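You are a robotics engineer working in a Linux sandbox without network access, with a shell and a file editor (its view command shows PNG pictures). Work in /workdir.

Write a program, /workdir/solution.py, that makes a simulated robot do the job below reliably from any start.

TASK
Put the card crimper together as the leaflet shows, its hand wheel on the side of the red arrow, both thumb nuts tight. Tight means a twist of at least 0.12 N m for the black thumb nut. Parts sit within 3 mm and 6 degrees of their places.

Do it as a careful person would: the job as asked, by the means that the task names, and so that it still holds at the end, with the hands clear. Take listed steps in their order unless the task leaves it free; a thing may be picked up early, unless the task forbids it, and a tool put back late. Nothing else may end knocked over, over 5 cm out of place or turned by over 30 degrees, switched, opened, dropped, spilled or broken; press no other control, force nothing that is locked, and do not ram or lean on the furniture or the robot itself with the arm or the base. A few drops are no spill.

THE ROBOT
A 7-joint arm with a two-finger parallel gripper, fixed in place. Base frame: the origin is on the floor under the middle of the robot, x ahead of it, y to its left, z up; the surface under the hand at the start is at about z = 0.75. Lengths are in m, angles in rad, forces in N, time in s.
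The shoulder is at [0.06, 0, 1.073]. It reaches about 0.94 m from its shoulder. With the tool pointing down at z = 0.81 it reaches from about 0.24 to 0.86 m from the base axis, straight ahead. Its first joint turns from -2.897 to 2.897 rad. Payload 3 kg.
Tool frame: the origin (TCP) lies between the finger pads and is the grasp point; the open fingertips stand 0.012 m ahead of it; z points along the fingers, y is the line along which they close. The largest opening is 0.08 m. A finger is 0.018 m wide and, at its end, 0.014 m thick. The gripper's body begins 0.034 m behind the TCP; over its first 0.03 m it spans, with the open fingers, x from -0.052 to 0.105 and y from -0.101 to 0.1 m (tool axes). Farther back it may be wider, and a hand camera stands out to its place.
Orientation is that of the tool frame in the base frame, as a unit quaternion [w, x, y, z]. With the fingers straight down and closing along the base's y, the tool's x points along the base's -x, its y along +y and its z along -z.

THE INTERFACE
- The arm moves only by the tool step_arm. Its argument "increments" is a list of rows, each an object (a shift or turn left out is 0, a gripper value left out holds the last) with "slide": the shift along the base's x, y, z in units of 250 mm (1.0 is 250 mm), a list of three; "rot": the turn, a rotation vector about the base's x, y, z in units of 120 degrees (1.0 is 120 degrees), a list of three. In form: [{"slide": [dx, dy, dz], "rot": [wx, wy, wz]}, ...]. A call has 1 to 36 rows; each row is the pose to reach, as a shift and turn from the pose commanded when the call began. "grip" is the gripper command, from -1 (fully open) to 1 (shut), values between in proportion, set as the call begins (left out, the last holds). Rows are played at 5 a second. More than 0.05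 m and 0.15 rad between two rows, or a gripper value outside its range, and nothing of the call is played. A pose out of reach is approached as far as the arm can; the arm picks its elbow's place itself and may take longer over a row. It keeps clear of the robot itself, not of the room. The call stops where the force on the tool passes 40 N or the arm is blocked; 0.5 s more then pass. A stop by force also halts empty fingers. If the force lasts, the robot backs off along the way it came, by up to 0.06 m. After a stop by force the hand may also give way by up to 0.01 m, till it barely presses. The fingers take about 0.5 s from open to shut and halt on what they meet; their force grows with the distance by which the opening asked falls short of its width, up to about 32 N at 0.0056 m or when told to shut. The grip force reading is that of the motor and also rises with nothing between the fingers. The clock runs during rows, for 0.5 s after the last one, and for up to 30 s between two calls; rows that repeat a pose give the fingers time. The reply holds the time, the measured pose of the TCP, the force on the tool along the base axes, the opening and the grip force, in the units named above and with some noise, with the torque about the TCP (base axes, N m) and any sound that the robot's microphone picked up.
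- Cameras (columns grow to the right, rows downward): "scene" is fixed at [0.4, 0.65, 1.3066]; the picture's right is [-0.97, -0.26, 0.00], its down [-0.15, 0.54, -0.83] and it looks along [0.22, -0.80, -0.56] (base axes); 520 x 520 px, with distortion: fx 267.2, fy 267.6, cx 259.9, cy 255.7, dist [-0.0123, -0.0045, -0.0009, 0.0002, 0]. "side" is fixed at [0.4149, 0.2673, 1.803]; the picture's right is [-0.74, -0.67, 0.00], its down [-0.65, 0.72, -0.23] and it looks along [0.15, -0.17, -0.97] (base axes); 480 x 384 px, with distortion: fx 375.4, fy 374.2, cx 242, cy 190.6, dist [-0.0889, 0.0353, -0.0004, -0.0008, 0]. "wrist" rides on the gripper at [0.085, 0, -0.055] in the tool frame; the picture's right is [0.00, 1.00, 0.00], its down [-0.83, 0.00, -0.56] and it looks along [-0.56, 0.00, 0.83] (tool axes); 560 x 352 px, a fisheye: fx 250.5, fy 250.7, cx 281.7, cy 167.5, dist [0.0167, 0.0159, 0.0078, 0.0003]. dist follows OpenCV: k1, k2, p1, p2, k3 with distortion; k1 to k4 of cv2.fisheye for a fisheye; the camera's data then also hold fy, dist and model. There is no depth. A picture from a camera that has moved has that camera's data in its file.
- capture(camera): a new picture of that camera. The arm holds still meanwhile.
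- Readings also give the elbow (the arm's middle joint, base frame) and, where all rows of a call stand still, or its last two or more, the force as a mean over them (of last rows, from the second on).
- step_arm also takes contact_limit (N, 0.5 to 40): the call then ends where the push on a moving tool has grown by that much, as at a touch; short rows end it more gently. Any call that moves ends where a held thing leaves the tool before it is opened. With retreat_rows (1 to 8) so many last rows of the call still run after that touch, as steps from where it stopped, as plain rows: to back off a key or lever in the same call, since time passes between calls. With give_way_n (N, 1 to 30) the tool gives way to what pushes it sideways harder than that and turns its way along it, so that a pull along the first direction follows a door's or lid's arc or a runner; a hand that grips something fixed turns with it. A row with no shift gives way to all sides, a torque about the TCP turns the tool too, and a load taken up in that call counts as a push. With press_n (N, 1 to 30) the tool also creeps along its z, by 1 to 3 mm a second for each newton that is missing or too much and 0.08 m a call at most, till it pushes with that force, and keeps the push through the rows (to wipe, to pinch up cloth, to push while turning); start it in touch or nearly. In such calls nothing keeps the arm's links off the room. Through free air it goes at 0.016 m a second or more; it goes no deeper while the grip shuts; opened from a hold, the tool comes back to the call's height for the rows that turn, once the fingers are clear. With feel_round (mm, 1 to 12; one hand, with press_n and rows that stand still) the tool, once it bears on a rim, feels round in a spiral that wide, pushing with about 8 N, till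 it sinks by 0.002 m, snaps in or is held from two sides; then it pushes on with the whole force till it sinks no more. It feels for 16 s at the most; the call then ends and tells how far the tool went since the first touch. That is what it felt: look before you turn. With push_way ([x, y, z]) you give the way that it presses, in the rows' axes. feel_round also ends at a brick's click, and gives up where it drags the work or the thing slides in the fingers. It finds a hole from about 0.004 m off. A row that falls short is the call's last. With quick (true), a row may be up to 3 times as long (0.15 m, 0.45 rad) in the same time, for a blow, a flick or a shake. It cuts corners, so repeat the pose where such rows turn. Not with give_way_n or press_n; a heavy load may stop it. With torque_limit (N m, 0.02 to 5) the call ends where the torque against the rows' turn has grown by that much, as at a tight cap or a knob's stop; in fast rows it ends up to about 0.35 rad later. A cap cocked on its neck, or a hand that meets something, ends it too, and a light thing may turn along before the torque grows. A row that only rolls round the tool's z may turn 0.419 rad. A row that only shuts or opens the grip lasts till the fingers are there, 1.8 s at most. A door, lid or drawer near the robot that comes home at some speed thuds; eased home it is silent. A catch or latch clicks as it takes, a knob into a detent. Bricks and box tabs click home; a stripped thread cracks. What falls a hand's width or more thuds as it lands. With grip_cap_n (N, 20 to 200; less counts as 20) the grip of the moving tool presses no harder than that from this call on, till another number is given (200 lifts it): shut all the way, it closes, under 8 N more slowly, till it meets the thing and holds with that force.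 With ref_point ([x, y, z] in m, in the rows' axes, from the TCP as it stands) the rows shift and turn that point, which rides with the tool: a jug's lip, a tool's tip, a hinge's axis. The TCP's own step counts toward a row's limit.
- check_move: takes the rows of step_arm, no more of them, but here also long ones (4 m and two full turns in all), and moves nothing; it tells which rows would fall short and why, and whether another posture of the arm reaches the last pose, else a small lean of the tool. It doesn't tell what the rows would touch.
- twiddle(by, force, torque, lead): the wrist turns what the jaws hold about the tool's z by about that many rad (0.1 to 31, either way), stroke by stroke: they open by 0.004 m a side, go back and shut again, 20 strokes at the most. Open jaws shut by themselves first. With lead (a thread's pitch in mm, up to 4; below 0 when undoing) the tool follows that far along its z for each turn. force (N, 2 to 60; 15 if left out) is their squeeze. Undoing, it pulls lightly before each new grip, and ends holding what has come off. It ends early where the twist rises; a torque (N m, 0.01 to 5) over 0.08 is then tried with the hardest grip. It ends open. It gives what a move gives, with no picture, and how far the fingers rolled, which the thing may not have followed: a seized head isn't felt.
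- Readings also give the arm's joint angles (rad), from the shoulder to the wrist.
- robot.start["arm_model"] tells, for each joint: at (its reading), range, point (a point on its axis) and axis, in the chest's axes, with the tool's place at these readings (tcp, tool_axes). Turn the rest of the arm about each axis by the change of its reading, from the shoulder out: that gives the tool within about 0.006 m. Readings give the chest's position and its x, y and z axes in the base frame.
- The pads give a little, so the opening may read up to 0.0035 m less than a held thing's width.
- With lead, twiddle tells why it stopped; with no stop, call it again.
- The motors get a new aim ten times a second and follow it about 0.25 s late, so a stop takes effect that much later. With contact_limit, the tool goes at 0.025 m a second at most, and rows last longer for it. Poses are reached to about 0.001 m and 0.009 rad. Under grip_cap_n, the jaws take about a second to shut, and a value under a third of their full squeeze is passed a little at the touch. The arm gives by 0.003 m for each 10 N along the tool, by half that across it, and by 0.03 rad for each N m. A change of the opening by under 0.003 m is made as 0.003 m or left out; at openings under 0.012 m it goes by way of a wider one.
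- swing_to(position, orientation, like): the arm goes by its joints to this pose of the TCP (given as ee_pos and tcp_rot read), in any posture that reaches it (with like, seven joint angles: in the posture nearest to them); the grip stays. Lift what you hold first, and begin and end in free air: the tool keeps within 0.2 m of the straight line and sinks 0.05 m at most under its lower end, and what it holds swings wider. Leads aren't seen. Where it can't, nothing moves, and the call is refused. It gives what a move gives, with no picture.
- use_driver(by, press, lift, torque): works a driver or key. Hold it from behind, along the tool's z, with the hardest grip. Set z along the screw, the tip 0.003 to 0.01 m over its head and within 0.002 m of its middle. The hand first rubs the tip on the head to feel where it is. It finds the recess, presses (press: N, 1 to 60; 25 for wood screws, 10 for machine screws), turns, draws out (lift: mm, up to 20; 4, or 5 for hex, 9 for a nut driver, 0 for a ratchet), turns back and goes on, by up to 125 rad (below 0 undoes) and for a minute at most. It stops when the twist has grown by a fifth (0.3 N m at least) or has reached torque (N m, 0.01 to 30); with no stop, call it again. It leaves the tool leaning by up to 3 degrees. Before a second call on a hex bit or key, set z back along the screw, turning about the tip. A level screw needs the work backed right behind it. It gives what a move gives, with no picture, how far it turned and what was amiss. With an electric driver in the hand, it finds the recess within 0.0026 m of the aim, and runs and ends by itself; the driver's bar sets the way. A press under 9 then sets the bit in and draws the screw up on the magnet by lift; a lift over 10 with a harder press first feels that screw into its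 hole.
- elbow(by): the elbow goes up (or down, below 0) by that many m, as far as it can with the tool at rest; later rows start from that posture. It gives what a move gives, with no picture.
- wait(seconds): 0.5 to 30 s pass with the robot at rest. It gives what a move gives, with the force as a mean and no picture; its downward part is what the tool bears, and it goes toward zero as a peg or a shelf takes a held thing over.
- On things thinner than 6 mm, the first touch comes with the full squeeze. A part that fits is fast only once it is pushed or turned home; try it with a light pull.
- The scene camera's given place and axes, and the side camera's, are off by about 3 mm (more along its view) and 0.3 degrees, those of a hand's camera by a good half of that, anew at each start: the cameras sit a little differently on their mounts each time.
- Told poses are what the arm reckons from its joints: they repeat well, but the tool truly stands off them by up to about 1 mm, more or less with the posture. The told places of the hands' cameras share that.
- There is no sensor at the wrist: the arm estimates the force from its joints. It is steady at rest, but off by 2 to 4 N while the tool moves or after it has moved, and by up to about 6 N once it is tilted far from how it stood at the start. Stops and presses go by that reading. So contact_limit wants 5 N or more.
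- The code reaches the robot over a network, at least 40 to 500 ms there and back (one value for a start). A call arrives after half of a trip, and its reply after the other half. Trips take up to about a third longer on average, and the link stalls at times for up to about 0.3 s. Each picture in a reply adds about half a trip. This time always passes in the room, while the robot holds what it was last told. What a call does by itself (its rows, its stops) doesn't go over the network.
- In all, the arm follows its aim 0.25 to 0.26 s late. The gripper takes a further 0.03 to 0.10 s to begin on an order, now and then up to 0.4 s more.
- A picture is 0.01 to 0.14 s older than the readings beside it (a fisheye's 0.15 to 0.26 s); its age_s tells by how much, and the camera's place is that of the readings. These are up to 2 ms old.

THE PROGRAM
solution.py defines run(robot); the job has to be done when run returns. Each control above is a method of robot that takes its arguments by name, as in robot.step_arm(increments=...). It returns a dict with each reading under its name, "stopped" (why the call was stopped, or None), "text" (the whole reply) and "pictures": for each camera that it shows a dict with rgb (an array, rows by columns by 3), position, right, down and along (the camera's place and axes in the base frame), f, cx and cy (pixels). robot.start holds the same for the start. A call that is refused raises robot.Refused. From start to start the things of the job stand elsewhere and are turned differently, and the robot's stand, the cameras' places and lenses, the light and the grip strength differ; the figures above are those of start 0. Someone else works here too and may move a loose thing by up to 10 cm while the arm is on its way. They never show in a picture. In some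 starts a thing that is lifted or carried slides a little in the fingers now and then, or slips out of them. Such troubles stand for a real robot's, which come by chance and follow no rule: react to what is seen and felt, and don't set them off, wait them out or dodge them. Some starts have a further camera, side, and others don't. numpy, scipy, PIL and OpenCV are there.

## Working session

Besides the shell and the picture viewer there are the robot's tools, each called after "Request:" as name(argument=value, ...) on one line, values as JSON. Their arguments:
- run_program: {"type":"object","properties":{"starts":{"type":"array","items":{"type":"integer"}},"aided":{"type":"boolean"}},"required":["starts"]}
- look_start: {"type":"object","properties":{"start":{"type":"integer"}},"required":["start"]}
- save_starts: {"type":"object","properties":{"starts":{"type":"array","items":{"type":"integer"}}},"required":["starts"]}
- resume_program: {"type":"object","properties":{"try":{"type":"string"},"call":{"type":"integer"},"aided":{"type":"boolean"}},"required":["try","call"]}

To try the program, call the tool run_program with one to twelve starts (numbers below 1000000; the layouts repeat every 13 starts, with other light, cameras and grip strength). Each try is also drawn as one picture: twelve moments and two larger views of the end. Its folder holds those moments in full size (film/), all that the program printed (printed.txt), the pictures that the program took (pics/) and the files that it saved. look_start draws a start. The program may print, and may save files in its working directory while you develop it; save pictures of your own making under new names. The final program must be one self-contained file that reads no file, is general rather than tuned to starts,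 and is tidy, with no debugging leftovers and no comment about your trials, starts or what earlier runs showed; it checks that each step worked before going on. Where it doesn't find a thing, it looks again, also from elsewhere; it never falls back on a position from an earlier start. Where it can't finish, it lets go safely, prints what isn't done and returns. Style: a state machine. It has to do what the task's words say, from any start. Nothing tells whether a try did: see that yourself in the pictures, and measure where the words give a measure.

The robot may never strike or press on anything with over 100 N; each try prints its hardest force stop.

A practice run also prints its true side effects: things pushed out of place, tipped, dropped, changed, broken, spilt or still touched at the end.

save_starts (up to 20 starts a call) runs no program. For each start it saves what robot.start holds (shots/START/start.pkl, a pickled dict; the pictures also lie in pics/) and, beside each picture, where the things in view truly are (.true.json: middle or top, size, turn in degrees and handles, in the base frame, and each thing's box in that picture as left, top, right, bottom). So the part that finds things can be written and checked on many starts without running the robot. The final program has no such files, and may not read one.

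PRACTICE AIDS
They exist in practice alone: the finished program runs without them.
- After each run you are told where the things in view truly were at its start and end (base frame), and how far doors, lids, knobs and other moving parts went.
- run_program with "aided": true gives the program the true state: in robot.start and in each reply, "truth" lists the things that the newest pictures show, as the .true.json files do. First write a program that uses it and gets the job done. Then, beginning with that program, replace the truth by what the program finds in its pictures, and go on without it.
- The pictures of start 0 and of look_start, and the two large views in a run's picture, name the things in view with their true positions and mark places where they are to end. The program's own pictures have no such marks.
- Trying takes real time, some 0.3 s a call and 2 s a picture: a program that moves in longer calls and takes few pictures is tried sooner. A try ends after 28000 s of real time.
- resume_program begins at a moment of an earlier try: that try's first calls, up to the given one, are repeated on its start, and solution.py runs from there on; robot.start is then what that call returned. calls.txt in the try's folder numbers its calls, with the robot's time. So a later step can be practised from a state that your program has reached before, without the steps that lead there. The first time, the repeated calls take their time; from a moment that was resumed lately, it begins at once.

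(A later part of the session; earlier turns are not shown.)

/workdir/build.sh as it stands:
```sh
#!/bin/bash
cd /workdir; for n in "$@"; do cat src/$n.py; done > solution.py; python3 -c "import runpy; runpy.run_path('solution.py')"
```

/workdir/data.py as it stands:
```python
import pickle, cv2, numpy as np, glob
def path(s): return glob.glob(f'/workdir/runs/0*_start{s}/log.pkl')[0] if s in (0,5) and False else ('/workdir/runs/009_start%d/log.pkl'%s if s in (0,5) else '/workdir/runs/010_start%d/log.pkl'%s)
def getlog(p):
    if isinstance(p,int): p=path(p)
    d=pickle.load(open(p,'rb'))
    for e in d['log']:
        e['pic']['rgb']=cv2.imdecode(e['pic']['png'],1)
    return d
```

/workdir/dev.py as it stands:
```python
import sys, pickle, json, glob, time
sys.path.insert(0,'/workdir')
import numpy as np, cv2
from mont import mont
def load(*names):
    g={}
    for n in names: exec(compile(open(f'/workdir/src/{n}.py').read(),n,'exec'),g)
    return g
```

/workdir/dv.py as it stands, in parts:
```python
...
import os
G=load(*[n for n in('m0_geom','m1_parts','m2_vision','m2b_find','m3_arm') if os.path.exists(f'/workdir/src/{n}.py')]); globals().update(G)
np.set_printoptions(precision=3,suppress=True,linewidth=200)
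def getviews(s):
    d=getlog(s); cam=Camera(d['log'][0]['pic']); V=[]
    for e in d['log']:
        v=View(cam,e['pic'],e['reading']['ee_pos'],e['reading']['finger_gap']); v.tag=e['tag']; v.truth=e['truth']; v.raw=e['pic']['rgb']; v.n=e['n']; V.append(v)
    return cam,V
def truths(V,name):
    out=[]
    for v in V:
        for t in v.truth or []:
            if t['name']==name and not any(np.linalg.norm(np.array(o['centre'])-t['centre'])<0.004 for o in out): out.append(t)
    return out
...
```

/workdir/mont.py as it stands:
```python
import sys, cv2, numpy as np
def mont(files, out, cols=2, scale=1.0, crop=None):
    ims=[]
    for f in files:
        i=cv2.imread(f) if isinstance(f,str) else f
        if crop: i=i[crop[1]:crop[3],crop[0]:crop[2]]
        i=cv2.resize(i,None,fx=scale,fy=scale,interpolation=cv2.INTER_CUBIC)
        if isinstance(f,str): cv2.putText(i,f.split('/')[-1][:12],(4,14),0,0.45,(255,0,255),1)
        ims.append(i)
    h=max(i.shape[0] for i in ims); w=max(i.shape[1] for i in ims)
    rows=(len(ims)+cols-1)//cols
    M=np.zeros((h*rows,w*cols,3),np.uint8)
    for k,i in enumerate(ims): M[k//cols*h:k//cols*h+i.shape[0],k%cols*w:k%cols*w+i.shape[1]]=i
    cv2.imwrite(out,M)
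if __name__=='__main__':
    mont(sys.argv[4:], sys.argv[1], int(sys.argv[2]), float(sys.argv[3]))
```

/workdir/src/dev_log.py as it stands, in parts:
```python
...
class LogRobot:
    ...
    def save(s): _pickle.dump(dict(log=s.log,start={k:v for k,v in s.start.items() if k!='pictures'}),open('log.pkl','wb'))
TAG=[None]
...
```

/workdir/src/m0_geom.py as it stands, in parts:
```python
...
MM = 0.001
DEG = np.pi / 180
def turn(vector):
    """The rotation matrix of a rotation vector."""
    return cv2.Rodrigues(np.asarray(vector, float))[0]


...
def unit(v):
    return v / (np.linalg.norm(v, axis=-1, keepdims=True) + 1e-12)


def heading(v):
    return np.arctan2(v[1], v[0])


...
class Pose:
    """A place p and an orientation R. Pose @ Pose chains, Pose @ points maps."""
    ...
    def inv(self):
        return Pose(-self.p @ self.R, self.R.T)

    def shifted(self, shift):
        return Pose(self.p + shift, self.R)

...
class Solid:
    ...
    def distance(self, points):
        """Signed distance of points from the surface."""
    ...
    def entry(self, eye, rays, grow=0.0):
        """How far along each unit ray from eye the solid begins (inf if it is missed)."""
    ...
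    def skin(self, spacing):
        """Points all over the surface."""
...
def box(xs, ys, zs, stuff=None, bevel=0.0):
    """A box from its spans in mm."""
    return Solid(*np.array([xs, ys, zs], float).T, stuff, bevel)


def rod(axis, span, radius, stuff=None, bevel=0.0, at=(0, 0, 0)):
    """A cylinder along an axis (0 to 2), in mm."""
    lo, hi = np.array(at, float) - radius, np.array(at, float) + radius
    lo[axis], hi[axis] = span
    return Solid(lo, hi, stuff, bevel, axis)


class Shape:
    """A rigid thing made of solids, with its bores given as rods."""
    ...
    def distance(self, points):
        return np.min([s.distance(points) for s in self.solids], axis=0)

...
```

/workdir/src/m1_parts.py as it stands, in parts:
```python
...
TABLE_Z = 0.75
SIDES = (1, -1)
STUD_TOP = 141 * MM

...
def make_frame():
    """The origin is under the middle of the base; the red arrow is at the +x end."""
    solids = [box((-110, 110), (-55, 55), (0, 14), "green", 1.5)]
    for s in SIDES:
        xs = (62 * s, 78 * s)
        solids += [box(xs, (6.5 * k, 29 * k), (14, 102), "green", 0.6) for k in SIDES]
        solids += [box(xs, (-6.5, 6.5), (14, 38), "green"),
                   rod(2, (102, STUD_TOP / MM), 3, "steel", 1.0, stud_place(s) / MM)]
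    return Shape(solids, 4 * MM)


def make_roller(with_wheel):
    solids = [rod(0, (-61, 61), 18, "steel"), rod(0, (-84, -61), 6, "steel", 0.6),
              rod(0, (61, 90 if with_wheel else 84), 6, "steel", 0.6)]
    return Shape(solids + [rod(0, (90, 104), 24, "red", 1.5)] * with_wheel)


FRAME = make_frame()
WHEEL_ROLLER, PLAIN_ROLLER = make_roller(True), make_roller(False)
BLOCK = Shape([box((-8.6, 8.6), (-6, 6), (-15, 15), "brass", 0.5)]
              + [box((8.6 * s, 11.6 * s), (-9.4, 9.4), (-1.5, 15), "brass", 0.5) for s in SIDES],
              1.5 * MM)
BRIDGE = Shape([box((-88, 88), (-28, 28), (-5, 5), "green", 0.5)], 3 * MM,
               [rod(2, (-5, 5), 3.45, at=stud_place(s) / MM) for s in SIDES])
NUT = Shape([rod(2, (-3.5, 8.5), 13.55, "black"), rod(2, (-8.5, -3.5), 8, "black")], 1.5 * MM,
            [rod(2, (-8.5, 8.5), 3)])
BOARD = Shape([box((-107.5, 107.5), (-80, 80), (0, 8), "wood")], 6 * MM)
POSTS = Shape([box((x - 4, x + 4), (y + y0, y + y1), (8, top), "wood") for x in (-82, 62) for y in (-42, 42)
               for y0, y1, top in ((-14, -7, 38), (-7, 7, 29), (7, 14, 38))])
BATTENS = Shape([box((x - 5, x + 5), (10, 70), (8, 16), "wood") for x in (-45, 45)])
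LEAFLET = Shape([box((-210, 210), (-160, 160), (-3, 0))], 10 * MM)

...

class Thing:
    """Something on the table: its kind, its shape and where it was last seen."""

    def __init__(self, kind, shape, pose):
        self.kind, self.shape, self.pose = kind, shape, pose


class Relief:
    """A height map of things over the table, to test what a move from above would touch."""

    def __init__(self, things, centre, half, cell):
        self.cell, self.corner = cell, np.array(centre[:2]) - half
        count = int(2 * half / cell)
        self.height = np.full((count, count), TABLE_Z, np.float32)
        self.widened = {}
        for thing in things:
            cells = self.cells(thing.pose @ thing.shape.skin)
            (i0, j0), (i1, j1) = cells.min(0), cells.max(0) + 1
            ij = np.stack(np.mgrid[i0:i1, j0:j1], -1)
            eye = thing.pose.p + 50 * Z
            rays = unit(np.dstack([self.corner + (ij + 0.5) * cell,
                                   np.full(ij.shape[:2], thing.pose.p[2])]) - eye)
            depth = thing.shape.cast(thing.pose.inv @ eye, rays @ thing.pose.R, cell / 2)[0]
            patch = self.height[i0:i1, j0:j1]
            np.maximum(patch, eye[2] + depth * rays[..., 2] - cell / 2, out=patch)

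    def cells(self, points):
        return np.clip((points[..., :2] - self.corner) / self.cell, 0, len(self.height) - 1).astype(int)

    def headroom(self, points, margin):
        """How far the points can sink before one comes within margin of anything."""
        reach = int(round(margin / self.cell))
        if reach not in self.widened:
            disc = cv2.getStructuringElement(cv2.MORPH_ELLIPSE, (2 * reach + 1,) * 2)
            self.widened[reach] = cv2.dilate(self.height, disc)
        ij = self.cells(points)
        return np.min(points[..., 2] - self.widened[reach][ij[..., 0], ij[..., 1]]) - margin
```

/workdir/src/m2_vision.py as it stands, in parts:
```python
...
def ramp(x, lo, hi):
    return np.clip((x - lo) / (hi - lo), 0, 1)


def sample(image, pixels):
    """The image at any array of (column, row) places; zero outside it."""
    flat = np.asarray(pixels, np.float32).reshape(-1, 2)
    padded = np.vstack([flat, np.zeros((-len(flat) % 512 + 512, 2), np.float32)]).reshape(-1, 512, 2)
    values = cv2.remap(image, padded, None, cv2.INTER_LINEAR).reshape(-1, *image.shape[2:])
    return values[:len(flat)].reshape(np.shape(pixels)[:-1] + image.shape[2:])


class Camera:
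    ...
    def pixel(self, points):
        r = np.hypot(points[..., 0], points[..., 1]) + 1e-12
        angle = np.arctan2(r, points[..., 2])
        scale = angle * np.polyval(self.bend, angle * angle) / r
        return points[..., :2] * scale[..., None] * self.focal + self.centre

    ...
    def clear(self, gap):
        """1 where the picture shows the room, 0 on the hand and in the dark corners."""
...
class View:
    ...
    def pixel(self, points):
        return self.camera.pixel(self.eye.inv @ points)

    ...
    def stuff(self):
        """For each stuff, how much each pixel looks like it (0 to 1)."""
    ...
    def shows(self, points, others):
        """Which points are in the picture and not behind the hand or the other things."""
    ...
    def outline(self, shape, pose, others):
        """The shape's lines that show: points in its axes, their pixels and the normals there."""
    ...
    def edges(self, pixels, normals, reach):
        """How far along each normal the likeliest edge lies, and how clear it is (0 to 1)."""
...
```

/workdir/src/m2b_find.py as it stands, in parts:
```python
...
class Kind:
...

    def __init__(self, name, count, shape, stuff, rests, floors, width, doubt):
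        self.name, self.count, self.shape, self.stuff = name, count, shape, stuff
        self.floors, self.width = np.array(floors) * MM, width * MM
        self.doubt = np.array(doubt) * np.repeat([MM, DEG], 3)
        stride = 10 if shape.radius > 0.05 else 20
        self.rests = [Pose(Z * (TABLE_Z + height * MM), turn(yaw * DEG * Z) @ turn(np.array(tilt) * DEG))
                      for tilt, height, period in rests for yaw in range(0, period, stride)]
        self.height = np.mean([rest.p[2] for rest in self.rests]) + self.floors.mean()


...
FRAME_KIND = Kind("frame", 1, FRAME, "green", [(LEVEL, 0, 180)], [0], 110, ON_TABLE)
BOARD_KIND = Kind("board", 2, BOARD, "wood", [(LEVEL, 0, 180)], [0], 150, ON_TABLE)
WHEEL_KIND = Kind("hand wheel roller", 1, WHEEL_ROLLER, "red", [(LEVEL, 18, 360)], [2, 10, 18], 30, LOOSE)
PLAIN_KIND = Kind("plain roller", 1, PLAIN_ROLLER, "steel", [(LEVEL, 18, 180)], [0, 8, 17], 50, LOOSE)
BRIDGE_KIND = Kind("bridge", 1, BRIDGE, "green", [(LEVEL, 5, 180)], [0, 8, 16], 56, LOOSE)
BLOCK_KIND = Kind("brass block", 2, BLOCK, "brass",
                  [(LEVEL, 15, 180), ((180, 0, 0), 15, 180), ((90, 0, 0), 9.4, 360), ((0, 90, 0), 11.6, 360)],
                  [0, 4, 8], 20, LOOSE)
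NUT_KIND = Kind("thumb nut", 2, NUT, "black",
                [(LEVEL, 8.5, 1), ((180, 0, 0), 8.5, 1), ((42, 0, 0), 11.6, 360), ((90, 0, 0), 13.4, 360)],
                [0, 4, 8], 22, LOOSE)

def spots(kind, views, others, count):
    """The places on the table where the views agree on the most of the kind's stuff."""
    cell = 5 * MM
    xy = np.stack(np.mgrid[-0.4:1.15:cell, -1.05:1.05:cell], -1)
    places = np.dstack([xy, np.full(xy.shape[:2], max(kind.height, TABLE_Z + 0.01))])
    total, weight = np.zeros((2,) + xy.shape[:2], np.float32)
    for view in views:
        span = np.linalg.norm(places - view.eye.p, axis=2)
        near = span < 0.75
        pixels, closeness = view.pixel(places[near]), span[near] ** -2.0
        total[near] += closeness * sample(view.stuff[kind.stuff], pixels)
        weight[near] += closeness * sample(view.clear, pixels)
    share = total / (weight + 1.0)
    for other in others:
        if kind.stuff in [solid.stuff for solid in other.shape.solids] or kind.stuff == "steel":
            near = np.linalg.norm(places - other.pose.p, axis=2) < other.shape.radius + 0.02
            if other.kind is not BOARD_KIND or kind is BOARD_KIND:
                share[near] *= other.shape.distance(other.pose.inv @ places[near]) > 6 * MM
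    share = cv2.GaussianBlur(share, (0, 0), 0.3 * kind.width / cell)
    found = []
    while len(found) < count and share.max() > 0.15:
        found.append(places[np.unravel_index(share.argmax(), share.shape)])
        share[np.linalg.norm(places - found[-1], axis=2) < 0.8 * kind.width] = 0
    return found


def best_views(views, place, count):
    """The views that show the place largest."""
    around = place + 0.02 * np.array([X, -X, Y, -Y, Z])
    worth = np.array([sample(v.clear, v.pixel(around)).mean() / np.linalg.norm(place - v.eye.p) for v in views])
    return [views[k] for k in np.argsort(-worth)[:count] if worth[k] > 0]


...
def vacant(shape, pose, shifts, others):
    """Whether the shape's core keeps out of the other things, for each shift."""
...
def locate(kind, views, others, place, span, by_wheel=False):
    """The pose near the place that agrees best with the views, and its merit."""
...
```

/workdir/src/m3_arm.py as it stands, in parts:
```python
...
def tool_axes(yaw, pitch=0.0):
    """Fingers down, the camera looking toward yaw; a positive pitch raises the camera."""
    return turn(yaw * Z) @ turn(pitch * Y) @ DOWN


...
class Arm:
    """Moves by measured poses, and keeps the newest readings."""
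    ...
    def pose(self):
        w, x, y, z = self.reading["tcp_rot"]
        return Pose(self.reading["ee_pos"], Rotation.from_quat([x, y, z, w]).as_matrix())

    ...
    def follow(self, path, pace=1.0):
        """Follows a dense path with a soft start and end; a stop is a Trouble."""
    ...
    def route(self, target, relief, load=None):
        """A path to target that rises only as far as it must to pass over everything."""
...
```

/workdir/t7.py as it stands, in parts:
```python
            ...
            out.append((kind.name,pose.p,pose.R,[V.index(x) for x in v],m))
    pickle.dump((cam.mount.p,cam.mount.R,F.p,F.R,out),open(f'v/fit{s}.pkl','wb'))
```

```bash
cd /workdir; cat > t9.py <<'E'
from dv import *
import sys
def frame(d):
    solids = [box((-d['bx'], d['bx']), (-d['by'], d['by']), (0, d['bz']), "green", d['bb'])]
    for s in SIDES:
        xs = (d['x0'] * s, d['x1'] * s)
        solids += [box(xs, (d['y0'] * k, d['y1'] * k), (d['bz'], d['top']), "green", d['ub']) for k in SIDES]
        solids += [box(xs, (-d['y0'], d['y0']), (d['bz'], d['sb']), "green"), rod(2, (d['top'], d['st']), d['sr'], "steel", d['sv'], (d['sx']*s,d['sy']*s,0))]
    return Shape(solids, 4 * MM)
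def wheel(d):
    return Shape([rod(0, (-d['L'], d['L']), d['r'], "steel"), rod(0, (-d['A'], -d['L']), d['a'], "steel", d['ab']),rod(0, (d['L'], d['w0']), d['a'], "steel", 0),rod(0, (d['w0'], d['w1']), d['wr'], "red", d['wb'])])
def block(d):
    return Shape([box((-d['cx'], d['cx']), (-d['cy'], d['cy']), (-15, d['top']), "brass", d['b'])]+ [box((d['cx'] * s, d['fx'] * s), (-d['fy'], d['fy']), (d['fz'], d['top']), "brass", d['b']) for s in SIDES],1.5 * MM)
def bridge(d):
    return Shape([box((-d['x'], d['x']), (-d['y'], d['y']), (-5, d['z']), "green", d['b'])], 3 * MM,[rod(2, (-5, d['z']), d['r'], at=(d['sx']*s,d['sy']*s,0)) for s in SIDES])
def nut(d):
    return Shape([rod(2, (d['z0'], d['z1']), d['R'], "black",d['b']), rod(2, (-8.5, d['z0']), d['r'], "black")], 1.5 * MM,[rod(2, (-8.5, d['z1']), d['h'])])
M={'frame':(frame,dict(bx=110,by=55,bz=14,bb=1.5,x0=62,x1=78,y0=6.5,y1=29,top=102,ub=.6,sb=38,st=141,sr=3,sv=1,sx=70,sy=19)),
'hand wheel roller':(wheel,dict(L=61,r=17.8,A=84,a=6,ab=.6,w0=90,w1=104,wr=24,wb=1.5)),
'brass block':(block,dict(cx=8.6,cy=6,top=15,b=.5,fx=11.6,fy=9.4,fz=-1.5)),
'bridge':(bridge,dict(x=88,y=28,z=5,b=.5,r=3.45,sx=70,sy=19)),
'thumb nut':(nut,dict(z0=-3.5,z1=8.5,R=13.55,b=.3,r=8,h=3))}
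D={}
for s in (1,2,3,4,6,8,9,11):
    cam,V=getviews(s); mp,mR,fp,fR,out=pickle.load(open(f'v/fit{s}.pkl','rb')); cam.mount=Pose(mp,mR)
    if s in (2,3,6,9,11): D.setdefault('frame',[]).append([Pose(fp,fR),[v for v in V if v.tag=='frame'],cam])
    for n,p,R,vi,m in out: D.setdefault(n,[]).append([Pose(p,R),[V[i] for i in vi],None])
for name in sys.argv[1:]:
    make,d=M[name]
    def cost(d,keep=False):
        sh=make(d); tot=[]
        for it in D[name]:
            p,vs,cam=it; m0=cam and cam.mount
            p,f=fit(sh,p,vs,[],FRAME_KIND.doubt*[1,1,.05,.3,.3,1] if cam else BLOCK_KIND.doubt,(1.5,),cam)
            for v in vs:
                P,px,n=v.outline(sh,p,[]); o,c=v.edges(px,n,1.5); tot.append(c*np.exp(-0.5*(o/0.45)**2))
            if keep: it[0]=p
            elif cam: cam.mount=m0
        return np.mean(np.concatenate(tot))
    for rnd in range(3):
        for k in d:
            h=0.25; c0=cost(d,True); cp=cost({**d,k:d[k]+h}); cm=cost({**d,k:d[k]-h})
            cur=cp+cm-2*c0
            st=np.clip(-h*(cp-cm)/(2*cur),-0.4,0.4) if cur<0 else h*np.sign(cp-cm)
            d[k]=round(float(d[k]+st),2)
        print(name,round(c0,3),d,flush=True)
    print(' z',np.round([it[0].p[2]*1000-750 for it in D[name]],1))
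E
export OMP_NUM_THREADS=1 OPENBLAS_NUM_THREADS=1; python3 t9.py frame > o1.txt 2>&1 & python3 t9.py 'hand wheel roller' 'brass block' bridge 'thumb nut' > o2.txt 2>&1; wait; cat o1.txt o2.txt | tr -d "'"
```

```text
frame 0.635 {bx: 110.08, by: 54.9, bz: 14.25, bb: 1.72, x0: 62.09, x1: 78.1, y0: 6.39, y1: 28.99, top: 102.12, ub: 0.43, sb: 37.75, st: 140.75, sr: 2.96, sv: 1.4, sx: 70.12, sy: 19.12}
frame 0.645 {bx: 110.17, by: 54.85, bz: 14.65, bb: 2.12, x0: 62.19, x1: 78.12, y0: 6.42, y1: 28.99, top: 102.01, ub: 0.32, sb: 37.37, st: 140.35, sr: 2.99, sv: 1.3, sx: 70.25, sy: 19.12}
frame 0.652 {bx: 110.22, by: 54.8, bz: 14.96, bb: 2.52, x0: 62.26, x1: 78.16, y0: 6.45, y1: 29.0, top: 101.98, ub: 0.21, sb: 37.62, st: 140.31, sr: 2.99, sv: 1.28, sx: 70.31, sy: 19.13}
 z [0.1 0.1 0.1 0.1 0. ]
hand wheel roller 0.604 {L: 61.07, r: 17.87, A: 83.75, a: 5.75, ab: 0.85, w0: 89.99, w1: 103.84, wr: 23.75, wb: 1.83}
hand wheel roller 0.632 {L: 61.07, r: 17.86, A: 83.7, a: 5.82, ab: 0.91, w0: 90.12, w1: 103.8, wr: 23.35, wb: 1.55}
hand wheel roller 0.64 {L: 61.04, r: 17.86, A: 83.64, a: 5.83, ab: 0.88, w0: 89.97, w1: 103.96, wr: 23.23, wb: 1.62}
 z [24.9 25.4 37.8 19.4 33.9 33.6 33.7 34. ]
brass block 0.647 {cx: 8.55, cy: 6.03, top: 14.92, b: 0.5, fx: 11.62, fy: 9.26, fz: -1.72}
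brass block 0.648 {cx: 8.55, cy: 6.03, top: 14.88, b: 0.47, fx: 11.63, fy: 9.25, fz: -1.76}
brass block 0.648 {cx: 8.55, cy: 6.04, top: 14.82, b: 0.47, fx: 11.63, fy: 9.26, fz: -1.84}
 z [23.2 23.8 14.6 22.5  8.4 22.8 13.5 20.8 13.4 22.4 15.1 23.2  9.2 22.6  8.6  8.3]
bridge 0.727 {x: 88.4, y: 27.93, z: 4.75, b: 0.54, r: 3.17, sx: 70.4, sy: 18.6}
bridge 0.741 {x: 88.12, y: 27.96, z: 4.35, b: 0.3, r: 3.21, sx: 70.25, sy: 19.0}
bridge 0.748 {x: 88.13, y: 28.03, z: 4.16, b: 0.19, r: 3.21, sx: 70.3, sy: 18.98}
 z [20.9 20.1 19.8 20.5 20.5 21.  20.8 20.2]
thumb nut 0.679 {z0: -3.9, z1: 8.42, R: 13.59, b: 0.23, r: 7.97, h: 2.77}
thumb nut 0.701 {z0: -3.7, z1: 8.45, R: 13.59, b: 0.15, r: 8.05, h: 2.79}
thumb nut 0.703 {z0: -3.65, z1: 8.42, R: 13.58, b: 0.06, r: 7.84, h: 2.79}
 z [16.5 11.8 16.3 16.   9.2 14.6 15.2 15.2 15.9  9.7 12.9  9.5 16.7  9.7 16.4 16. ]
```

```bash
cd /workdir; python3 - <<'E'
p='src/m1_parts.py'; s=open(p).read()
s=s.replace('(0, 14), "green", 1.5)]','(0, 14.5), "green", 2.0)]').replace('(14, 102), "green", 0.6)','(14.5, 102), "green", 0.3)').replace('(-6.5, 6.5), (14, 38), "green")','(-6.5, 6.5), (14.5, 37.6), "green")')
s=s.replace('STUD_TOP = 141 * MM','STUD_TOP = 140.6 * MM').replace('3, "steel", 1.0,','3, "steel", 1.2,')
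i=s.index('def make_roller'); j=s.index('FRAME = make_frame()')
s=s[:i]+'''def make_roller(with_wheel):
    solids = [rod(0, (-61, 61), 17.85, "steel"), rod(0, (-83.8, -61), 5.85, "steel", 0.8),
              rod(0, (61, 90 if with_wheel else 83.8), 5.85, "steel", 0.8)]
    return Shape(solids + [rod(0, (90, 104), 23.5, "red", 1.6)] * with_wheel)


'''+s[j:]
s=s.replace('(-9.4, 9.4), (-1.5, 15)','(-9.3, 9.3), (-1.8, 15)').replace('(-5, 5), "green", 0.5)]','(-5, 4.7), "green", 0.4)]').replace('rod(2, (-5, 5), 3.45,','rod(2, (-5, 4.7), 3.25,').replace('[rod(2, (-8.5, 8.5), 3)]','[rod(2, (-8.5, 8.5), 2.8)]')
s=s.replace('LEAFLET = Shape([box((-210, 210), (-160, 160), (-3, 0))], 10 * MM)','LEAFLET = Shape([box((-225, 225), (0, 335), (-3, 0))], 10 * MM)')
i=s.index('class Thing:')
s=s[:i]+'''class Thing:
    """Something on the table: its kind, its shape and where it was last seen."""

    def __init__(self, kind, shape, pose):
        self.kind, self.shape, self.pose = kind, shape, pose


class Relief:
    """A height map of things over the table, to test what a move from above would touch."""

    def __init__(self, things, clutter, centre, half, cell):
        self.cell, self.corner = cell, np.array(centre[:2]) - half
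        count = int(2 * half / cell)
        self.height = np.full((count, count), TABLE_Z, np.float32)
        self.widened = {}
        for point in clutter[np.argsort(clutter[:, 2])]:
            i, j = ((point[:2] - self.corner) / cell).astype(int).tolist()
            cv2.circle(self.height, (j, i), int(12 * MM / cell), float(point[2]), -1)
        for thing in things:
            for solid in thing.shape.solids:
                cells = self.cells(thing.pose @ solid.skin(1.0 if solid.rod_axis is None else solid.radius / 2))
                (i0, j0), (i1, j1) = np.maximum(cells.min(0) - 1, 0), np.minimum(cells.max(0) + 2, count)
                ij = np.stack(np.mgrid[i0:i1, j0:j1], -1)
                eye = thing.pose.p + 50 * Z
                rays = unit(np.dstack([self.corner + (ij + 0.5) * cell,
                                       np.full(ij.shape[:2], thing.pose.p[2])]) - eye)
                depth = solid.entry(thing.pose.inv @ eye, rays @ thing.pose.R, cell / 2)
                patch = self.height[i0:i1, j0:j1]
                np.maximum(patch, eye[2] + depth * rays[..., 2] - cell / 2, out=patch)

    def cells(self, points):
        return np.clip((points[..., :2] - self.corner) / self.cell, 0, len(self.height) - 1).astype(int)

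    def top(self, points, margin):
        """The greatest height within margin of each point."""
        reach = int(round(margin / self.cell))
        if reach not in self.widened:
            disc = cv2.getStructuringElement(cv2.MORPH_ELLIPSE, (2 * reach + 1,) * 2)
            self.widened[reach] = cv2.dilate(self.height, disc)
        ij = self.cells(points)
        return self.widened[reach][ij[..., 0], ij[..., 1]]

    def headroom(self, points, margin):
        """How far the points can sink before one comes within margin of anything."""
        return np.min(points[..., 2] - self.top(points, margin)) - margin
'''
open(p,'w').write(s)

p='src/m2b_find.py'; s=open(p).read()
i=s.index('def spots('); j=s.index('def best_views(')
s=s[:i]+'''def spots(kind, views, others, height, hub):
    """Yields the places at a height where the views agree on most of the kind's stuff;
    those near the hub come first."""
    cell = 5 * MM
    xy = np.stack(np.mgrid[-0.4:1.15:cell, -1.05:1.05:cell], -1)
    places = np.dstack([xy, np.full(xy.shape[:2], height)])
    total, weight = np.zeros((2,) + xy.shape[:2], np.float32)
    screens = [other for other in others if other.shape is LEAFLET]
    for view in views:
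        span = np.linalg.norm(places - view.eye.p, axis=2)
        near = span < 0.75
        closeness = view.shows(places[near], screens) / span[near] ** 2
        total[near] += closeness * sample(view.stuff[kind.stuff], view.pixel(places[near]))
        weight[near] += closeness
    share = total / (weight + 1.0) * (np.linalg.norm(xy, axis=2) > 0.25)
    for other in others:
        if other.kind is not BOARD_KIND or kind is BOARD_KIND:
            near = np.linalg.norm(places - other.pose.p, axis=2) < other.shape.radius + 0.02
            share[near] *= other.shape.distance(other.pose.inv @ places[near]) > 1 * MM
    centre, around = (cv2.GaussianBlur(share, (0, 0), k * kind.width / cell) for k in (0.3, 0.9))
    share = centre - 0.8 * around
    if hub is not None:
        share *= 1 - 0.7 * ramp(np.linalg.norm(places - hub, axis=2), 0.45, 0.75)
    while share.max() > 0.06:
        place = places[np.unravel_index(share.argmax(), share.shape)]
        share[np.linalg.norm(places - place, axis=2) < 0.8 * kind.width] = 0
        yield place


'''+s[j:]
s+='''

def relief_points(first, second):
    """Points above the table, from the parallax between two views a few cm apart."""
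    a, b = (np.clip(view.rgb.mean(2), 0, 255).astype(np.uint8) for view in (first, second))
    mask = cv2.erode(first.clear.astype(np.uint8), np.ones((15, 15)), borderValue=0)
    corners = cv2.goodFeaturesToTrack(a, 900, 0.004, 4, mask=mask)
    if corners is None:
        return np.zeros((0, 3))
    u = first.rays(corners[:, 0])
    guess = second.pixel(first.eye.p + u * np.clip((TABLE_Z + 0.04 - first.eye.p[2]) / u[:, 2:], 0.2, 0.6))
    guess = guess.astype(np.float32).reshape(corners.shape)
    tracked, ok, error = cv2.calcOpticalFlowPyrLK(a, b, corners, guess, winSize=(11, 11), maxLevel=2,
                                                  flags=cv2.OPTFLOW_USE_INITIAL_FLOW)
    v = second.rays(tracked[:, 0])
    across = np.cross(u, v)
    depth = np.sum(np.cross(second.eye.p - first.eye.p, v) * across, 1) / (np.sum(across ** 2, 1) + 1e-12)
    points = first.eye.p + u * depth[:, None]
    good = (ok[:, 0] > 0) & (error[:, 0] < 10) & (depth > 0.1) & (depth < 0.8)
    good &= np.linalg.norm(second.pixel(points) - tracked[:, 0], axis=1) < 0.6
    good &= sample(cv2.erode(second.clear, np.ones((11, 11))), tracked[:, 0]) > 0.99
    return points[good & (points[:, 2] > TABLE_Z + 0.015) & (points[:, 2] < TABLE_Z + 0.3)]


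def find_leaflet(points):
    """The pose of the leaning sheet that most of the points lie on, from the middle of its foot."""
    if len(points) < 30:
        return None
    trios = points[np.random.default_rng(0).integers(len(points), size=(3, 3000))]
    normals = unit(np.cross(trios[1] - trios[0], trios[2] - trios[0]))
    near = np.abs(normals @ points.T - np.sum(normals * trios[0], 1)[:, None]) < 5 * MM
    near &= (np.abs(np.abs(normals[:, 2]) - 0.55) < 0.25)[:, None]
    sheet = points[near[near.sum(1).argmax()]]
    if len(sheet) < 30:
        return None
    sheet = sheet[np.linalg.norm(sheet - np.median(sheet, 0), axis=1) < 0.33]
    normal = np.linalg.svd(sheet - sheet.mean(0), full_matrices=False)[2][2]
    normal *= np.sign(normal[2])
    along = unit(np.cross(Z, normal))
    up = np.cross(normal, along)
    foot = sheet.mean(0) + up * (TABLE_Z - sheet[:, 2].mean()) / up[2]
    ends = np.percentile((sheet - foot) @ along, (1, 99))
    return Pose(foot + along * ends.mean(), np.array([along, up, normal]).T)
'''
open(p,'w').write(s)
E
cat > src/dev_collect2.py <<'E'

def run(robot):
    robot=LogRobot(robot)
    try: collect(robot)
    finally: robot.save()
def collect(robot):
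    arm=Arm(robot); hub=arm.kinematics.shoulder
    flat=Relief([],np.zeros((0,3)),(0.3,0),1.0,0.004)
    bs=[-65,-35,-5,25,55,85]
    if heading(arm.pose.p-hub)>0.2: bs=bs[::-1]
    TAG[0]='survey'
    for b in bs:
        b*=DEG
        T=Pose(hub*[1,1,0]+[0.55*np.cos(b),0.55*np.sin(b),1.06],tool_axes(b,10*DEG))
        for k in (-1,1):
            arm.follow(arm.route(T.shifted(T.R[:,1]*0.025*k*np.sign(bs[1]-bs[0])),flat)); robot.capture(camera='wrist')
E
./build.sh m0_geom m1_parts m3_arm dev_log dev_collect2
```

```text
(no output)
```

Request:
run_program(starts=[0,4,5,7,8,12], aided=true)

```text
start 0: the program ran to its end; ended at 27 s after 24 calls; force stops 0; side effects: none; picture: runs/011_start0/film.png
truly, at the start (base frame, m): crimper frame middle [0.638, 0.068, 0.82], turned -9.0 degrees; hand wheel roller middle [0.758, 0.336, 0.785], turned -99.0 degrees; plain roller middle [0.619, 0.357, 0.774], turned -10.0 degrees; brass pressure block middle [0.685, -0.277, 0.773], turned 71.0 degrees; brass pressure block middle [0.723, -0.125, 0.773], turned -106.0 degrees; crimper bridge middle [0.778, -0.213, 0.771], turned -92.0 degrees; black thumb nut middle [0.626, -0.221, 0.758], turned 98.0 degrees; black thumb nut middle [0.659, -0.055, 0.758], turned -74.0 degrees
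truly, at the end (base frame, m): crimper frame middle [0.638, 0.068, 0.82], turned -9.0 degrees; hand wheel roller middle [0.758, 0.336, 0.785], turned -99.0 degrees; plain roller middle [0.619, 0.357, 0.774], turned -10.0 degrees; brass pressure block middle [0.685, -0.277, 0.773], turned 71.0 degrees; brass pressure block middle [0.723, -0.125, 0.773], turned -106.0 degrees; crimper bridge middle [0.778, -0.213, 0.771], turned -92.0 degrees; black thumb nut middle [0.626, -0.221, 0.758], turned 98.0 degrees; black thumb nut middle [0.659, -0.055, 0.758], turned -74.0 degrees

start 4: the program ran to its end; ended at 27 s after 24 calls; force stops 0; side effects: none; picture: runs/011_start4/film.png
truly, at the start (base frame, m): crimper frame middle [0.565, 0.007, 0.82], turned 169.0 degrees; hand wheel roller middle [0.8, 0.203, 0.771], turned -84.0 degrees; plain roller middle [0.564, 0.244, 0.773], turned 32.0 degrees; brass pressure block middle [0.703, -0.391, 0.765], turned -52.0 degrees; brass pressure block middle [0.61, -0.204, 0.773], turned 114.0 degrees; crimper bridge middle [0.71, -0.249, 0.771], turned -94.0 degrees; black thumb nut middle [0.596, -0.254, 0.766], turned -67.0 degrees; black thumb nut middle [0.616, -0.301, 0.766], turned 80.0 degrees; bridge board middle [0.67, -0.247, 0.758], turned -94.0 degrees; roller cradle middle [0.667, 0.216, 0.769], turned -90.0 degrees; crimper leaflet middle [0.917, -0.062, 0.883], turned -91.0 degrees
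truly, at the end (base frame, m): crimper frame middle [0.565, 0.007, 0.82], turned 169.0 degrees; hand wheel roller middle [0.8, 0.203, 0.771], turned -84.0 degrees; plain roller middle [0.564, 0.244, 0.773], turned 32.0 degrees; brass pressure block middle [0.703, -0.391, 0.765], turned -52.0 degrees; brass pressure block middle [0.61, -0.204, 0.773], turned 114.0 degrees; crimper bridge middle [0.71, -0.249, 0.771], turned -94.0 degrees; black thumb nut middle [0.596, -0.254, 0.766], turned -67.0 degrees; black thumb nut middle [0.616, -0.301, 0.766], turned 80.0 degrees

start 5: the program ran to its end; ended at 28 s after 24 calls; force stops 0; side effects: none; picture: runs/011_start5/film.png
truly, at the start (base frame, m): crimper frame middle [0.476, 0.608, 0.82], turned 62.0 degrees; hand wheel roller middle [0.318, 0.842, 0.785], turned -67.0 degrees; plain roller middle [0.223, 0.786, 0.776], turned -100.0 degrees; brass pressure block middle [0.579, 0.337, 0.762], turned 40.0 degrees; brass pressure block middle [0.596, 0.424, 0.773], turned -137.0 degrees; crimper bridge middle [0.656, 0.486, 0.771], turned -45.0 degrees; black thumb nut middle [0.56, 0.498, 0.766], turned -164.0 degrees; black thumb nut middle [0.661, 0.385, 0.766], turned 79.0 degrees
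truly, at the end (base frame, m): crimper frame middle [0.476, 0.608, 0.82], turned 62.0 degrees; hand wheel roller middle [0.318, 0.842, 0.785], turned -67.0 degrees; plain roller middle [0.223, 0.786, 0.776], turned -100.0 degrees; brass pressure block middle [0.579, 0.337, 0.762], turned 40.0 degrees; brass pressure block middle [0.596, 0.424, 0.773], turned -137.0 degrees; crimper bridge middle [0.656, 0.486, 0.771], turned -45.0 degrees; black thumb nut middle [0.56, 0.498, 0.766], turned -164.0 degrees; black thumb nut middle [0.661, 0.385, 0.766], turned 79.0 degrees

start 7: the program ran to its end; ended at 27 s after 24 calls; force stops 0; side effects: none; picture: runs/011_start7/film.png
truly, at the start (base frame, m): crimper frame middle [0.422, 0.475, 0.82], turned -21.0 degrees; hand wheel roller middle [0.329, 0.765, 0.785], turned -57.0 degrees; plain roller middle [0.116, 0.663, 0.768], turned -64.0 degrees; brass pressure block middle [0.676, 0.305, 0.773], turned -54.0 degrees; brass pressure block middle [0.622, 0.262, 0.765], turned 32.0 degrees; crimper bridge middle [0.722, 0.37, 0.771], turned -51.0 degrees; black thumb nut middle [0.607, 0.325, 0.766], turned -51.0 degrees; black thumb nut middle [0.729, 0.269, 0.766], turned 32.0 degrees
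truly, at the end (base frame, m): crimper frame middle [0.422, 0.475, 0.82], turned -21.0 degrees; hand wheel roller middle [0.329, 0.765, 0.785], turned -57.0 degrees; plain roller middle [0.116, 0.663, 0.768], turned -64.0 degrees; brass pressure block middle [0.676, 0.305, 0.773], turned -54.0 degrees; brass pressure block middle [0.622, 0.262, 0.765], turned 32.0 degrees; crimper bridge middle [0.722, 0.37, 0.771], turned -51.0 degrees; black thumb nut middle [0.607, 0.325, 0.766], turned -51.0 degrees; black thumb nut middle [0.729, 0.269, 0.766], turned 32.0 degrees

start 8: the program ran to its end; ended at 29 s after 24 calls; force stops 0; side effects: none; picture: runs/011_start8/film.png
truly, at the start (base frame, m): crimper frame middle [0.669, 0.202, 0.82], turned -114.0 degrees; hand wheel roller middle [0.725, 0.451, 0.785], turned -94.0 degrees; plain roller middle [0.594, 0.511, 0.775], turned -180.0 degrees; brass pressure block middle [0.739, -0.188, 0.765], turned -59.0 degrees; brass pressure block middle [0.652, -0.11, 0.773], turned 37.0 degrees; crimper bridge middle [0.708, -0.07, 0.771], turned -90.0 degrees; black thumb nut middle [0.608, 0.055, 0.763], turned 174.0 degrees; black thumb nut middle [0.575, -0.052, 0.76], turned 3.0 degrees
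truly, at the end (base frame, m): crimper frame middle [0.669, 0.202, 0.82], turned -114.0 degrees; hand wheel roller middle [0.725, 0.451, 0.785], turned -94.0 degrees; plain roller middle [0.594, 0.511, 0.775], turned -180.0 degrees; brass pressure block middle [0.739, -0.188, 0.765], turned -59.0 degrees; brass pressure block middle [0.652, -0.11, 0.773], turned 37.0 degrees; crimper bridge middle [0.708, -0.07, 0.771], turned -90.0 degrees; black thumb nut middle [0.608, 0.055, 0.763], turned 174.0 degrees; black thumb nut middle [0.575, -0.052, 0.76], turned 3.0 degrees

start 12: the program ran to its end; ended at 27 s after 24 calls; force stops 0; side effects: none; picture: runs/011_start12/film.png
truly, at the start (base frame, m): crimper frame middle [0.381, 0.458, 0.82], turned 82.0 degrees; hand wheel roller middle [0.33, 0.769, 0.785], turned -35.0 degrees; plain roller middle [0.134, 0.608, 0.768], turned 141.0 degrees; brass pressure block middle [0.71, 0.3, 0.773], turned -159.0 degrees; brass pressure block middle [0.594, 0.454, 0.773], turned 105.0 degrees; crimper bridge middle [0.704, 0.402, 0.771], turned -55.0 degrees; black thumb nut middle [0.614, 0.393, 0.766], turned 162.0 degrees; black thumb nut middle [0.666, 0.282, 0.766], turned 71.0 degrees
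truly, at the end (base frame, m): crimper frame middle [0.381, 0.458, 0.82], turned 82.0 degrees; hand wheel roller middle [0.33, 0.769, 0.785], turned -35.0 degrees; plain roller middle [0.134, 0.608, 0.768], turned 141.0 degrees; brass pressure block middle [0.71, 0.3, 0.773], turned -159.0 degrees; brass pressure block middle [0.594, 0.454, 0.773], turned 105.0 degrees; crimper bridge middle [0.704, 0.402, 0.771], turned -55.0 degrees; black thumb nut middle [0.614, 0.393, 0.766], turned 162.0 degrees; black thumb nut middle [0.666, 0.282, 0.766], turned 71.0 degrees
```

```bash
cd /workdir; cat > src/m2c_world.py <<'E'


# ----------------------------------------------------------------------------
# What is known of the table
# ----------------------------------------------------------------------------

HALF_TURN = Pose(R=turn(np.pi * Z))


class World:
    """The frame with the parts in it, the loose parts, and what else stands about."""

    def __init__(self):
        self.frame, self.leaflet = None, None
        self.boards, self.fittings, self.mounted, self.loose = [], [], [], []
        self.clutter, self.mirages = np.zeros((0, 3)), []

    def things(self, without=None):
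        things = [self.frame, self.leaflet] + self.boards + self.fittings + self.mounted + self.loose
        return [thing for thing in things if thing is not None and thing is not without]

    def relief(self, centre=None, without=None):
        """A fine relief about a centre, or a coarse one of the whole table."""
        area = ((0.3, 0), 1.1, 4 * MM) if centre is None else (centre, 0.3, 1 * MM)
        return Relief(self.things(without), self.clutter, *area)

    def move_frame(self, pose):
        for thing in self.mounted:
            thing.pose = pose @ self.frame.pose.inv @ thing.pose
        self.frame.pose = pose

    def gather(self, kind, views, count):
        """Up to count things of a kind, from the likeliest spots in the views."""
        found, doubtful = [], []
        hub = self.frame and self.frame.pose.p
        for place in itertools.islice(spots(kind, views, self.things(), kind.height, hub), count + 5):
            others = self.things() + found
            if any(other.shape.distance(other.pose.inv @ place) < 0 for other in found):
                continue
            pose, merit = locate(kind, best_views(views, place, 4), others, place,
                                 0.012 + 0.25 * kind.width, kind is WHEEL_KIND)
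            thing = Thing(kind, kind.shape, pose)
            if any(k is kind and np.linalg.norm(p - pose.p) < 0.02 for k, p in self.mirages):
                continue
            print('   ', kind.name, round(merit, 2), pose.p)
            if merit > kind.sure:
                found.append(thing)
            elif merit > 0.3:
                doubtful.append((merit, thing))
            if len(found) == count:
                break
        for _, thing in sorted(doubtful, key=lambda d: -d[0]):
            if len(found) < count and vacant(kind.shape, thing.pose, np.zeros((1, 3)), found)[0]:
                found.append(thing)
        return found

    def take_stock(self, views):
        """Finds everything anew in views that come in pairs, each a few cm apart."""
        points = np.vstack([relief_points(a, b) for a, b in zip(views[::2], views[1::2])])
        self.boards, self.fittings, self.loose, old, self.frame = [], [], [], self.frame, None
        if self.leaflet is None and (pose := find_leaflet(points)):
            self.leaflet = Thing(None, LEAFLET, pose)
        self.frame = old
        if old is None:
            self.frame = next(iter(self.gather(FRAME_KIND, views, 1)), None)
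        self.boards = self.gather(BOARD_KIND, views, 2)
        for kind in (BRIDGE_KIND, WHEEL_KIND, PLAIN_KIND, BLOCK_KIND, NUT_KIND):
            self.loose += self.gather(kind, views, kind.count - sum(t.kind is kind for t in self.mounted))
        self.find_fittings(views)
        for thing in self.things():
            points = points[thing.shape.distance(thing.pose.inv @ points) > 0.035]
        company = np.sum(np.linalg.norm(points[:, None] - points[None], axis=2) < 0.02, 1)
        self.clutter = points[company > 5]

    def find_fittings(self, views):
        """Puts the cradle's posts and the bridge's battens on the boards that carry them."""
        ways = [(board, pose) for board in self.boards for pose in (board.pose, board.pose @ HALF_TURN)]
        if not ways:
            return
        edges = [fit(POSTS, pose, best_views(views, pose.p, 4), self.loose, [1 * MM] * 6, (2, 1.5))[1]
                 for _, pose in ways]
        print('   posts', np.round(edges, 2))
        cradle, pose = ways[np.argmax(edges)]
        self.fittings = [Thing(None, POSTS, pose)]
E
sed -i 's/floors, width, doubt):/floors, width, doubt, sure=0.6):/; s/self.doubt = np.array(doubt)/self.sure, self.doubt = sure, np.array(doubt)/' src/m2b_find.py
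sed -i "s/'m2b_find','m3_arm'/'m2b_find','m2c_world','m3_arm'/" dv.py
cat > t10.py <<'E'
from dv import *
import sys,re,io,contextlib
for s in map(int,sys.argv[1:]):
    cam,V=getviews(f'runs/011_start{s}/log.pkl'); w=World(); t0=time.time()
    _,V0=getviews(s)
    b=io.StringIO()
    with contextlib.redirect_stdout(b): w.take_stock(V)
    T=[t for v in V+V0 for t in v.truth]
    print('start',s,'%.0fs'%(time.time()-t0),'clutter',len(w.clutter))
    last=None
    for l in b.getvalue().splitlines():
        m=re.match(r'\s*(.*?) ([\d.]+) \[(.*)\]',l)
        if not m: print(l,end=''); continue
        p=np.array(m[3].split(),float); e=min(np.linalg.norm((p-t['centre'])[:2]) for t in T)
        print((' | '+m[1][:6] if m[1]!=last else '')+' %s(%d)'%(m[2],e*1000),end=''); last=m[1]
    print()
    L=truths(V+V0,'crimper leaflet')
    if w.leaflet: print('  leaflet',w.leaflet.pose.p,heading(w.leaflet.pose.R[:,0])/DEG,np.arccos(w.leaflet.pose.R[2,2])/DEG,[(w.leaflet.pose.inv@np.array(t['centre']),t['yaw']) for t in L])
    r=w.relief(); im=cv2.applyColorMap(np.clip(np.sqrt((r.height-0.75)/0.28+1e-9)*255,0,255).astype(np.uint8),cv2.COLORMAP_TURBO)[::-1,::-1]
    cv2.imwrite(f'v/r{s}.png',im[40:400,0:460])
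E
export OMP_NUM_THREADS=1 OPENBLAS_NUM_THREADS=1; python3 t10.py 0 4 5 > o1.txt 2>&1 & python3 t10.py 7 8 12 > o2.txt 2>&1; wait; cat o1.txt o2.txt; python3 mont.py v/a.png 3 1 v/r{0,4,5,7,8,12}.png
```

```text
start 0 29s clutter 0
 | frame 0.69(2) | board 0.47(2) 0.36(3) 0.22(40) 0.22(49) 0.24(39) | bridge 0.68(3) | hand w 0.7(8) | plain  0.39(22) 0.61(4) | brass  0.6(4) 0.62(4) | thumb  0.87(3) 0.88(4)   posts [0.12 0.16 0.15 0.58]
start 4 44s clutter 16
 | frame 0.78(2) | board 0.44(1) 0.43(3) 0.27(35) 0.18(38) 0.13(47) 0.15(77) 0.29(37) | bridge 0.55(13) 0.56(17) 0.77(3) | hand w 0.69(120) | plain  0.66(2) | brass  0.69(3) 0.49(4) 0.49(4) 0.0(7) 0.0(3) 0.15(22) 0.5(4) | thumb  0.9(4) 0.81(2)   posts [0.15 0.66 0.11 0.1 ]
  leaflet [0.787 0.032 0.75 ] -83.75237348182637 53.34931439078591 [(array([ 0.108,  0.178, -0.016]), -91.0)]
start 5 45s clutter 2
 | frame 0.79(2) | board 0.48(3) 0.32(19) 0.29(24) 0.53(1386) 0.38(1352) 0.24(49) 0.24(31) | bridge 0.77(5) | hand w 0.78(9) | plain  0.43(155) 0.51(25) 0.39(156) 0.43(124) 0.36(269) 0.35(141) | brass  0.72(2) 0.49(1) 0.0(6) 0.28(11) 0.2(29) 0.41(4) 0.49(1) | thumb  0.74(5) 0.78(2)   posts [0.   0.   0.2  0.18]
  leaflet [0.545 0.751 0.75 ] -44.15359299260277 53.16264783742394 [(array([ 0.033,  0.169, -0.004]), -44.0)]
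start 7 57s clutter 10
 | frame 0.63(5) | board 0.43(7) 0.44(7) 0.27(39) 0.23(18) 0.25(23) 0.34(1379) 0.33(34) | bridge 0.6(5) | hand w 0.6(6) 0.61(6) | plain  0.4(28) 0.41(146) 0.58(6) 0.41(111) 0.57(6) 0.26(98) | brass  0.58(6) 0.48(6) 0.58(6) 0.58(6) 0.58(6) 0.48(6) 0.48(6) | thumb  0.74(6) 0.64(6)   posts [0.19 0.5  0.14 0.13]
  leaflet [0.536 0.694 0.75 ] -44.69438063392032 62.76466026826685 [(array([ 0.029,  0.164, -0.028]), -44.0)]
start 8 34s clutter 6
 | frame 0.79(4) | board 0.47(2) 0.36(4) 0.24(15) 0.27(24) 0.18(54) 0.21(48) | bridge 0.57(17) 0.58(8) 0.75(3) | hand w 0.78(7) | plain  0.5(23) 0.7(4) | brass  0.61(5) 0.74(4) | thumb  0.83(5) 0.73(3)   posts [0.09 0.13 0.33 0.7 ]
  leaflet [0.816 0.259 0.75 ] -88.48142410737537 60.080475496371776 [(array([-0.005,  0.166, -0.022]), -87.0)]
start 12 45s clutter 0
 | frame 0.79(1) | board 0.5(2) 0.53(2) 0.31(21) 0.31(40) 0.33(28) 0.36(1413) 0.28(43) | bridge 0.74(2) | hand w 0.71(9) | plain  0.58(2) 0.59(2) 0.38(62) 0.59(2) 0.4(127) 0.41(97) | brass  0.57(2) 0.71(2) 0.23(13) 0.0(11) 0.56(2) 0.57(2) 0.17(28) | thumb  0.8(1) 0.76(3)   posts [0.2  0.14 0.19 0.68]
  leaflet [0.479 0.732 0.75 ] -42.06736079281408 45.09614713505741 [(array([0.025, 0.168, 0.02 ]), -42.0)]
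```

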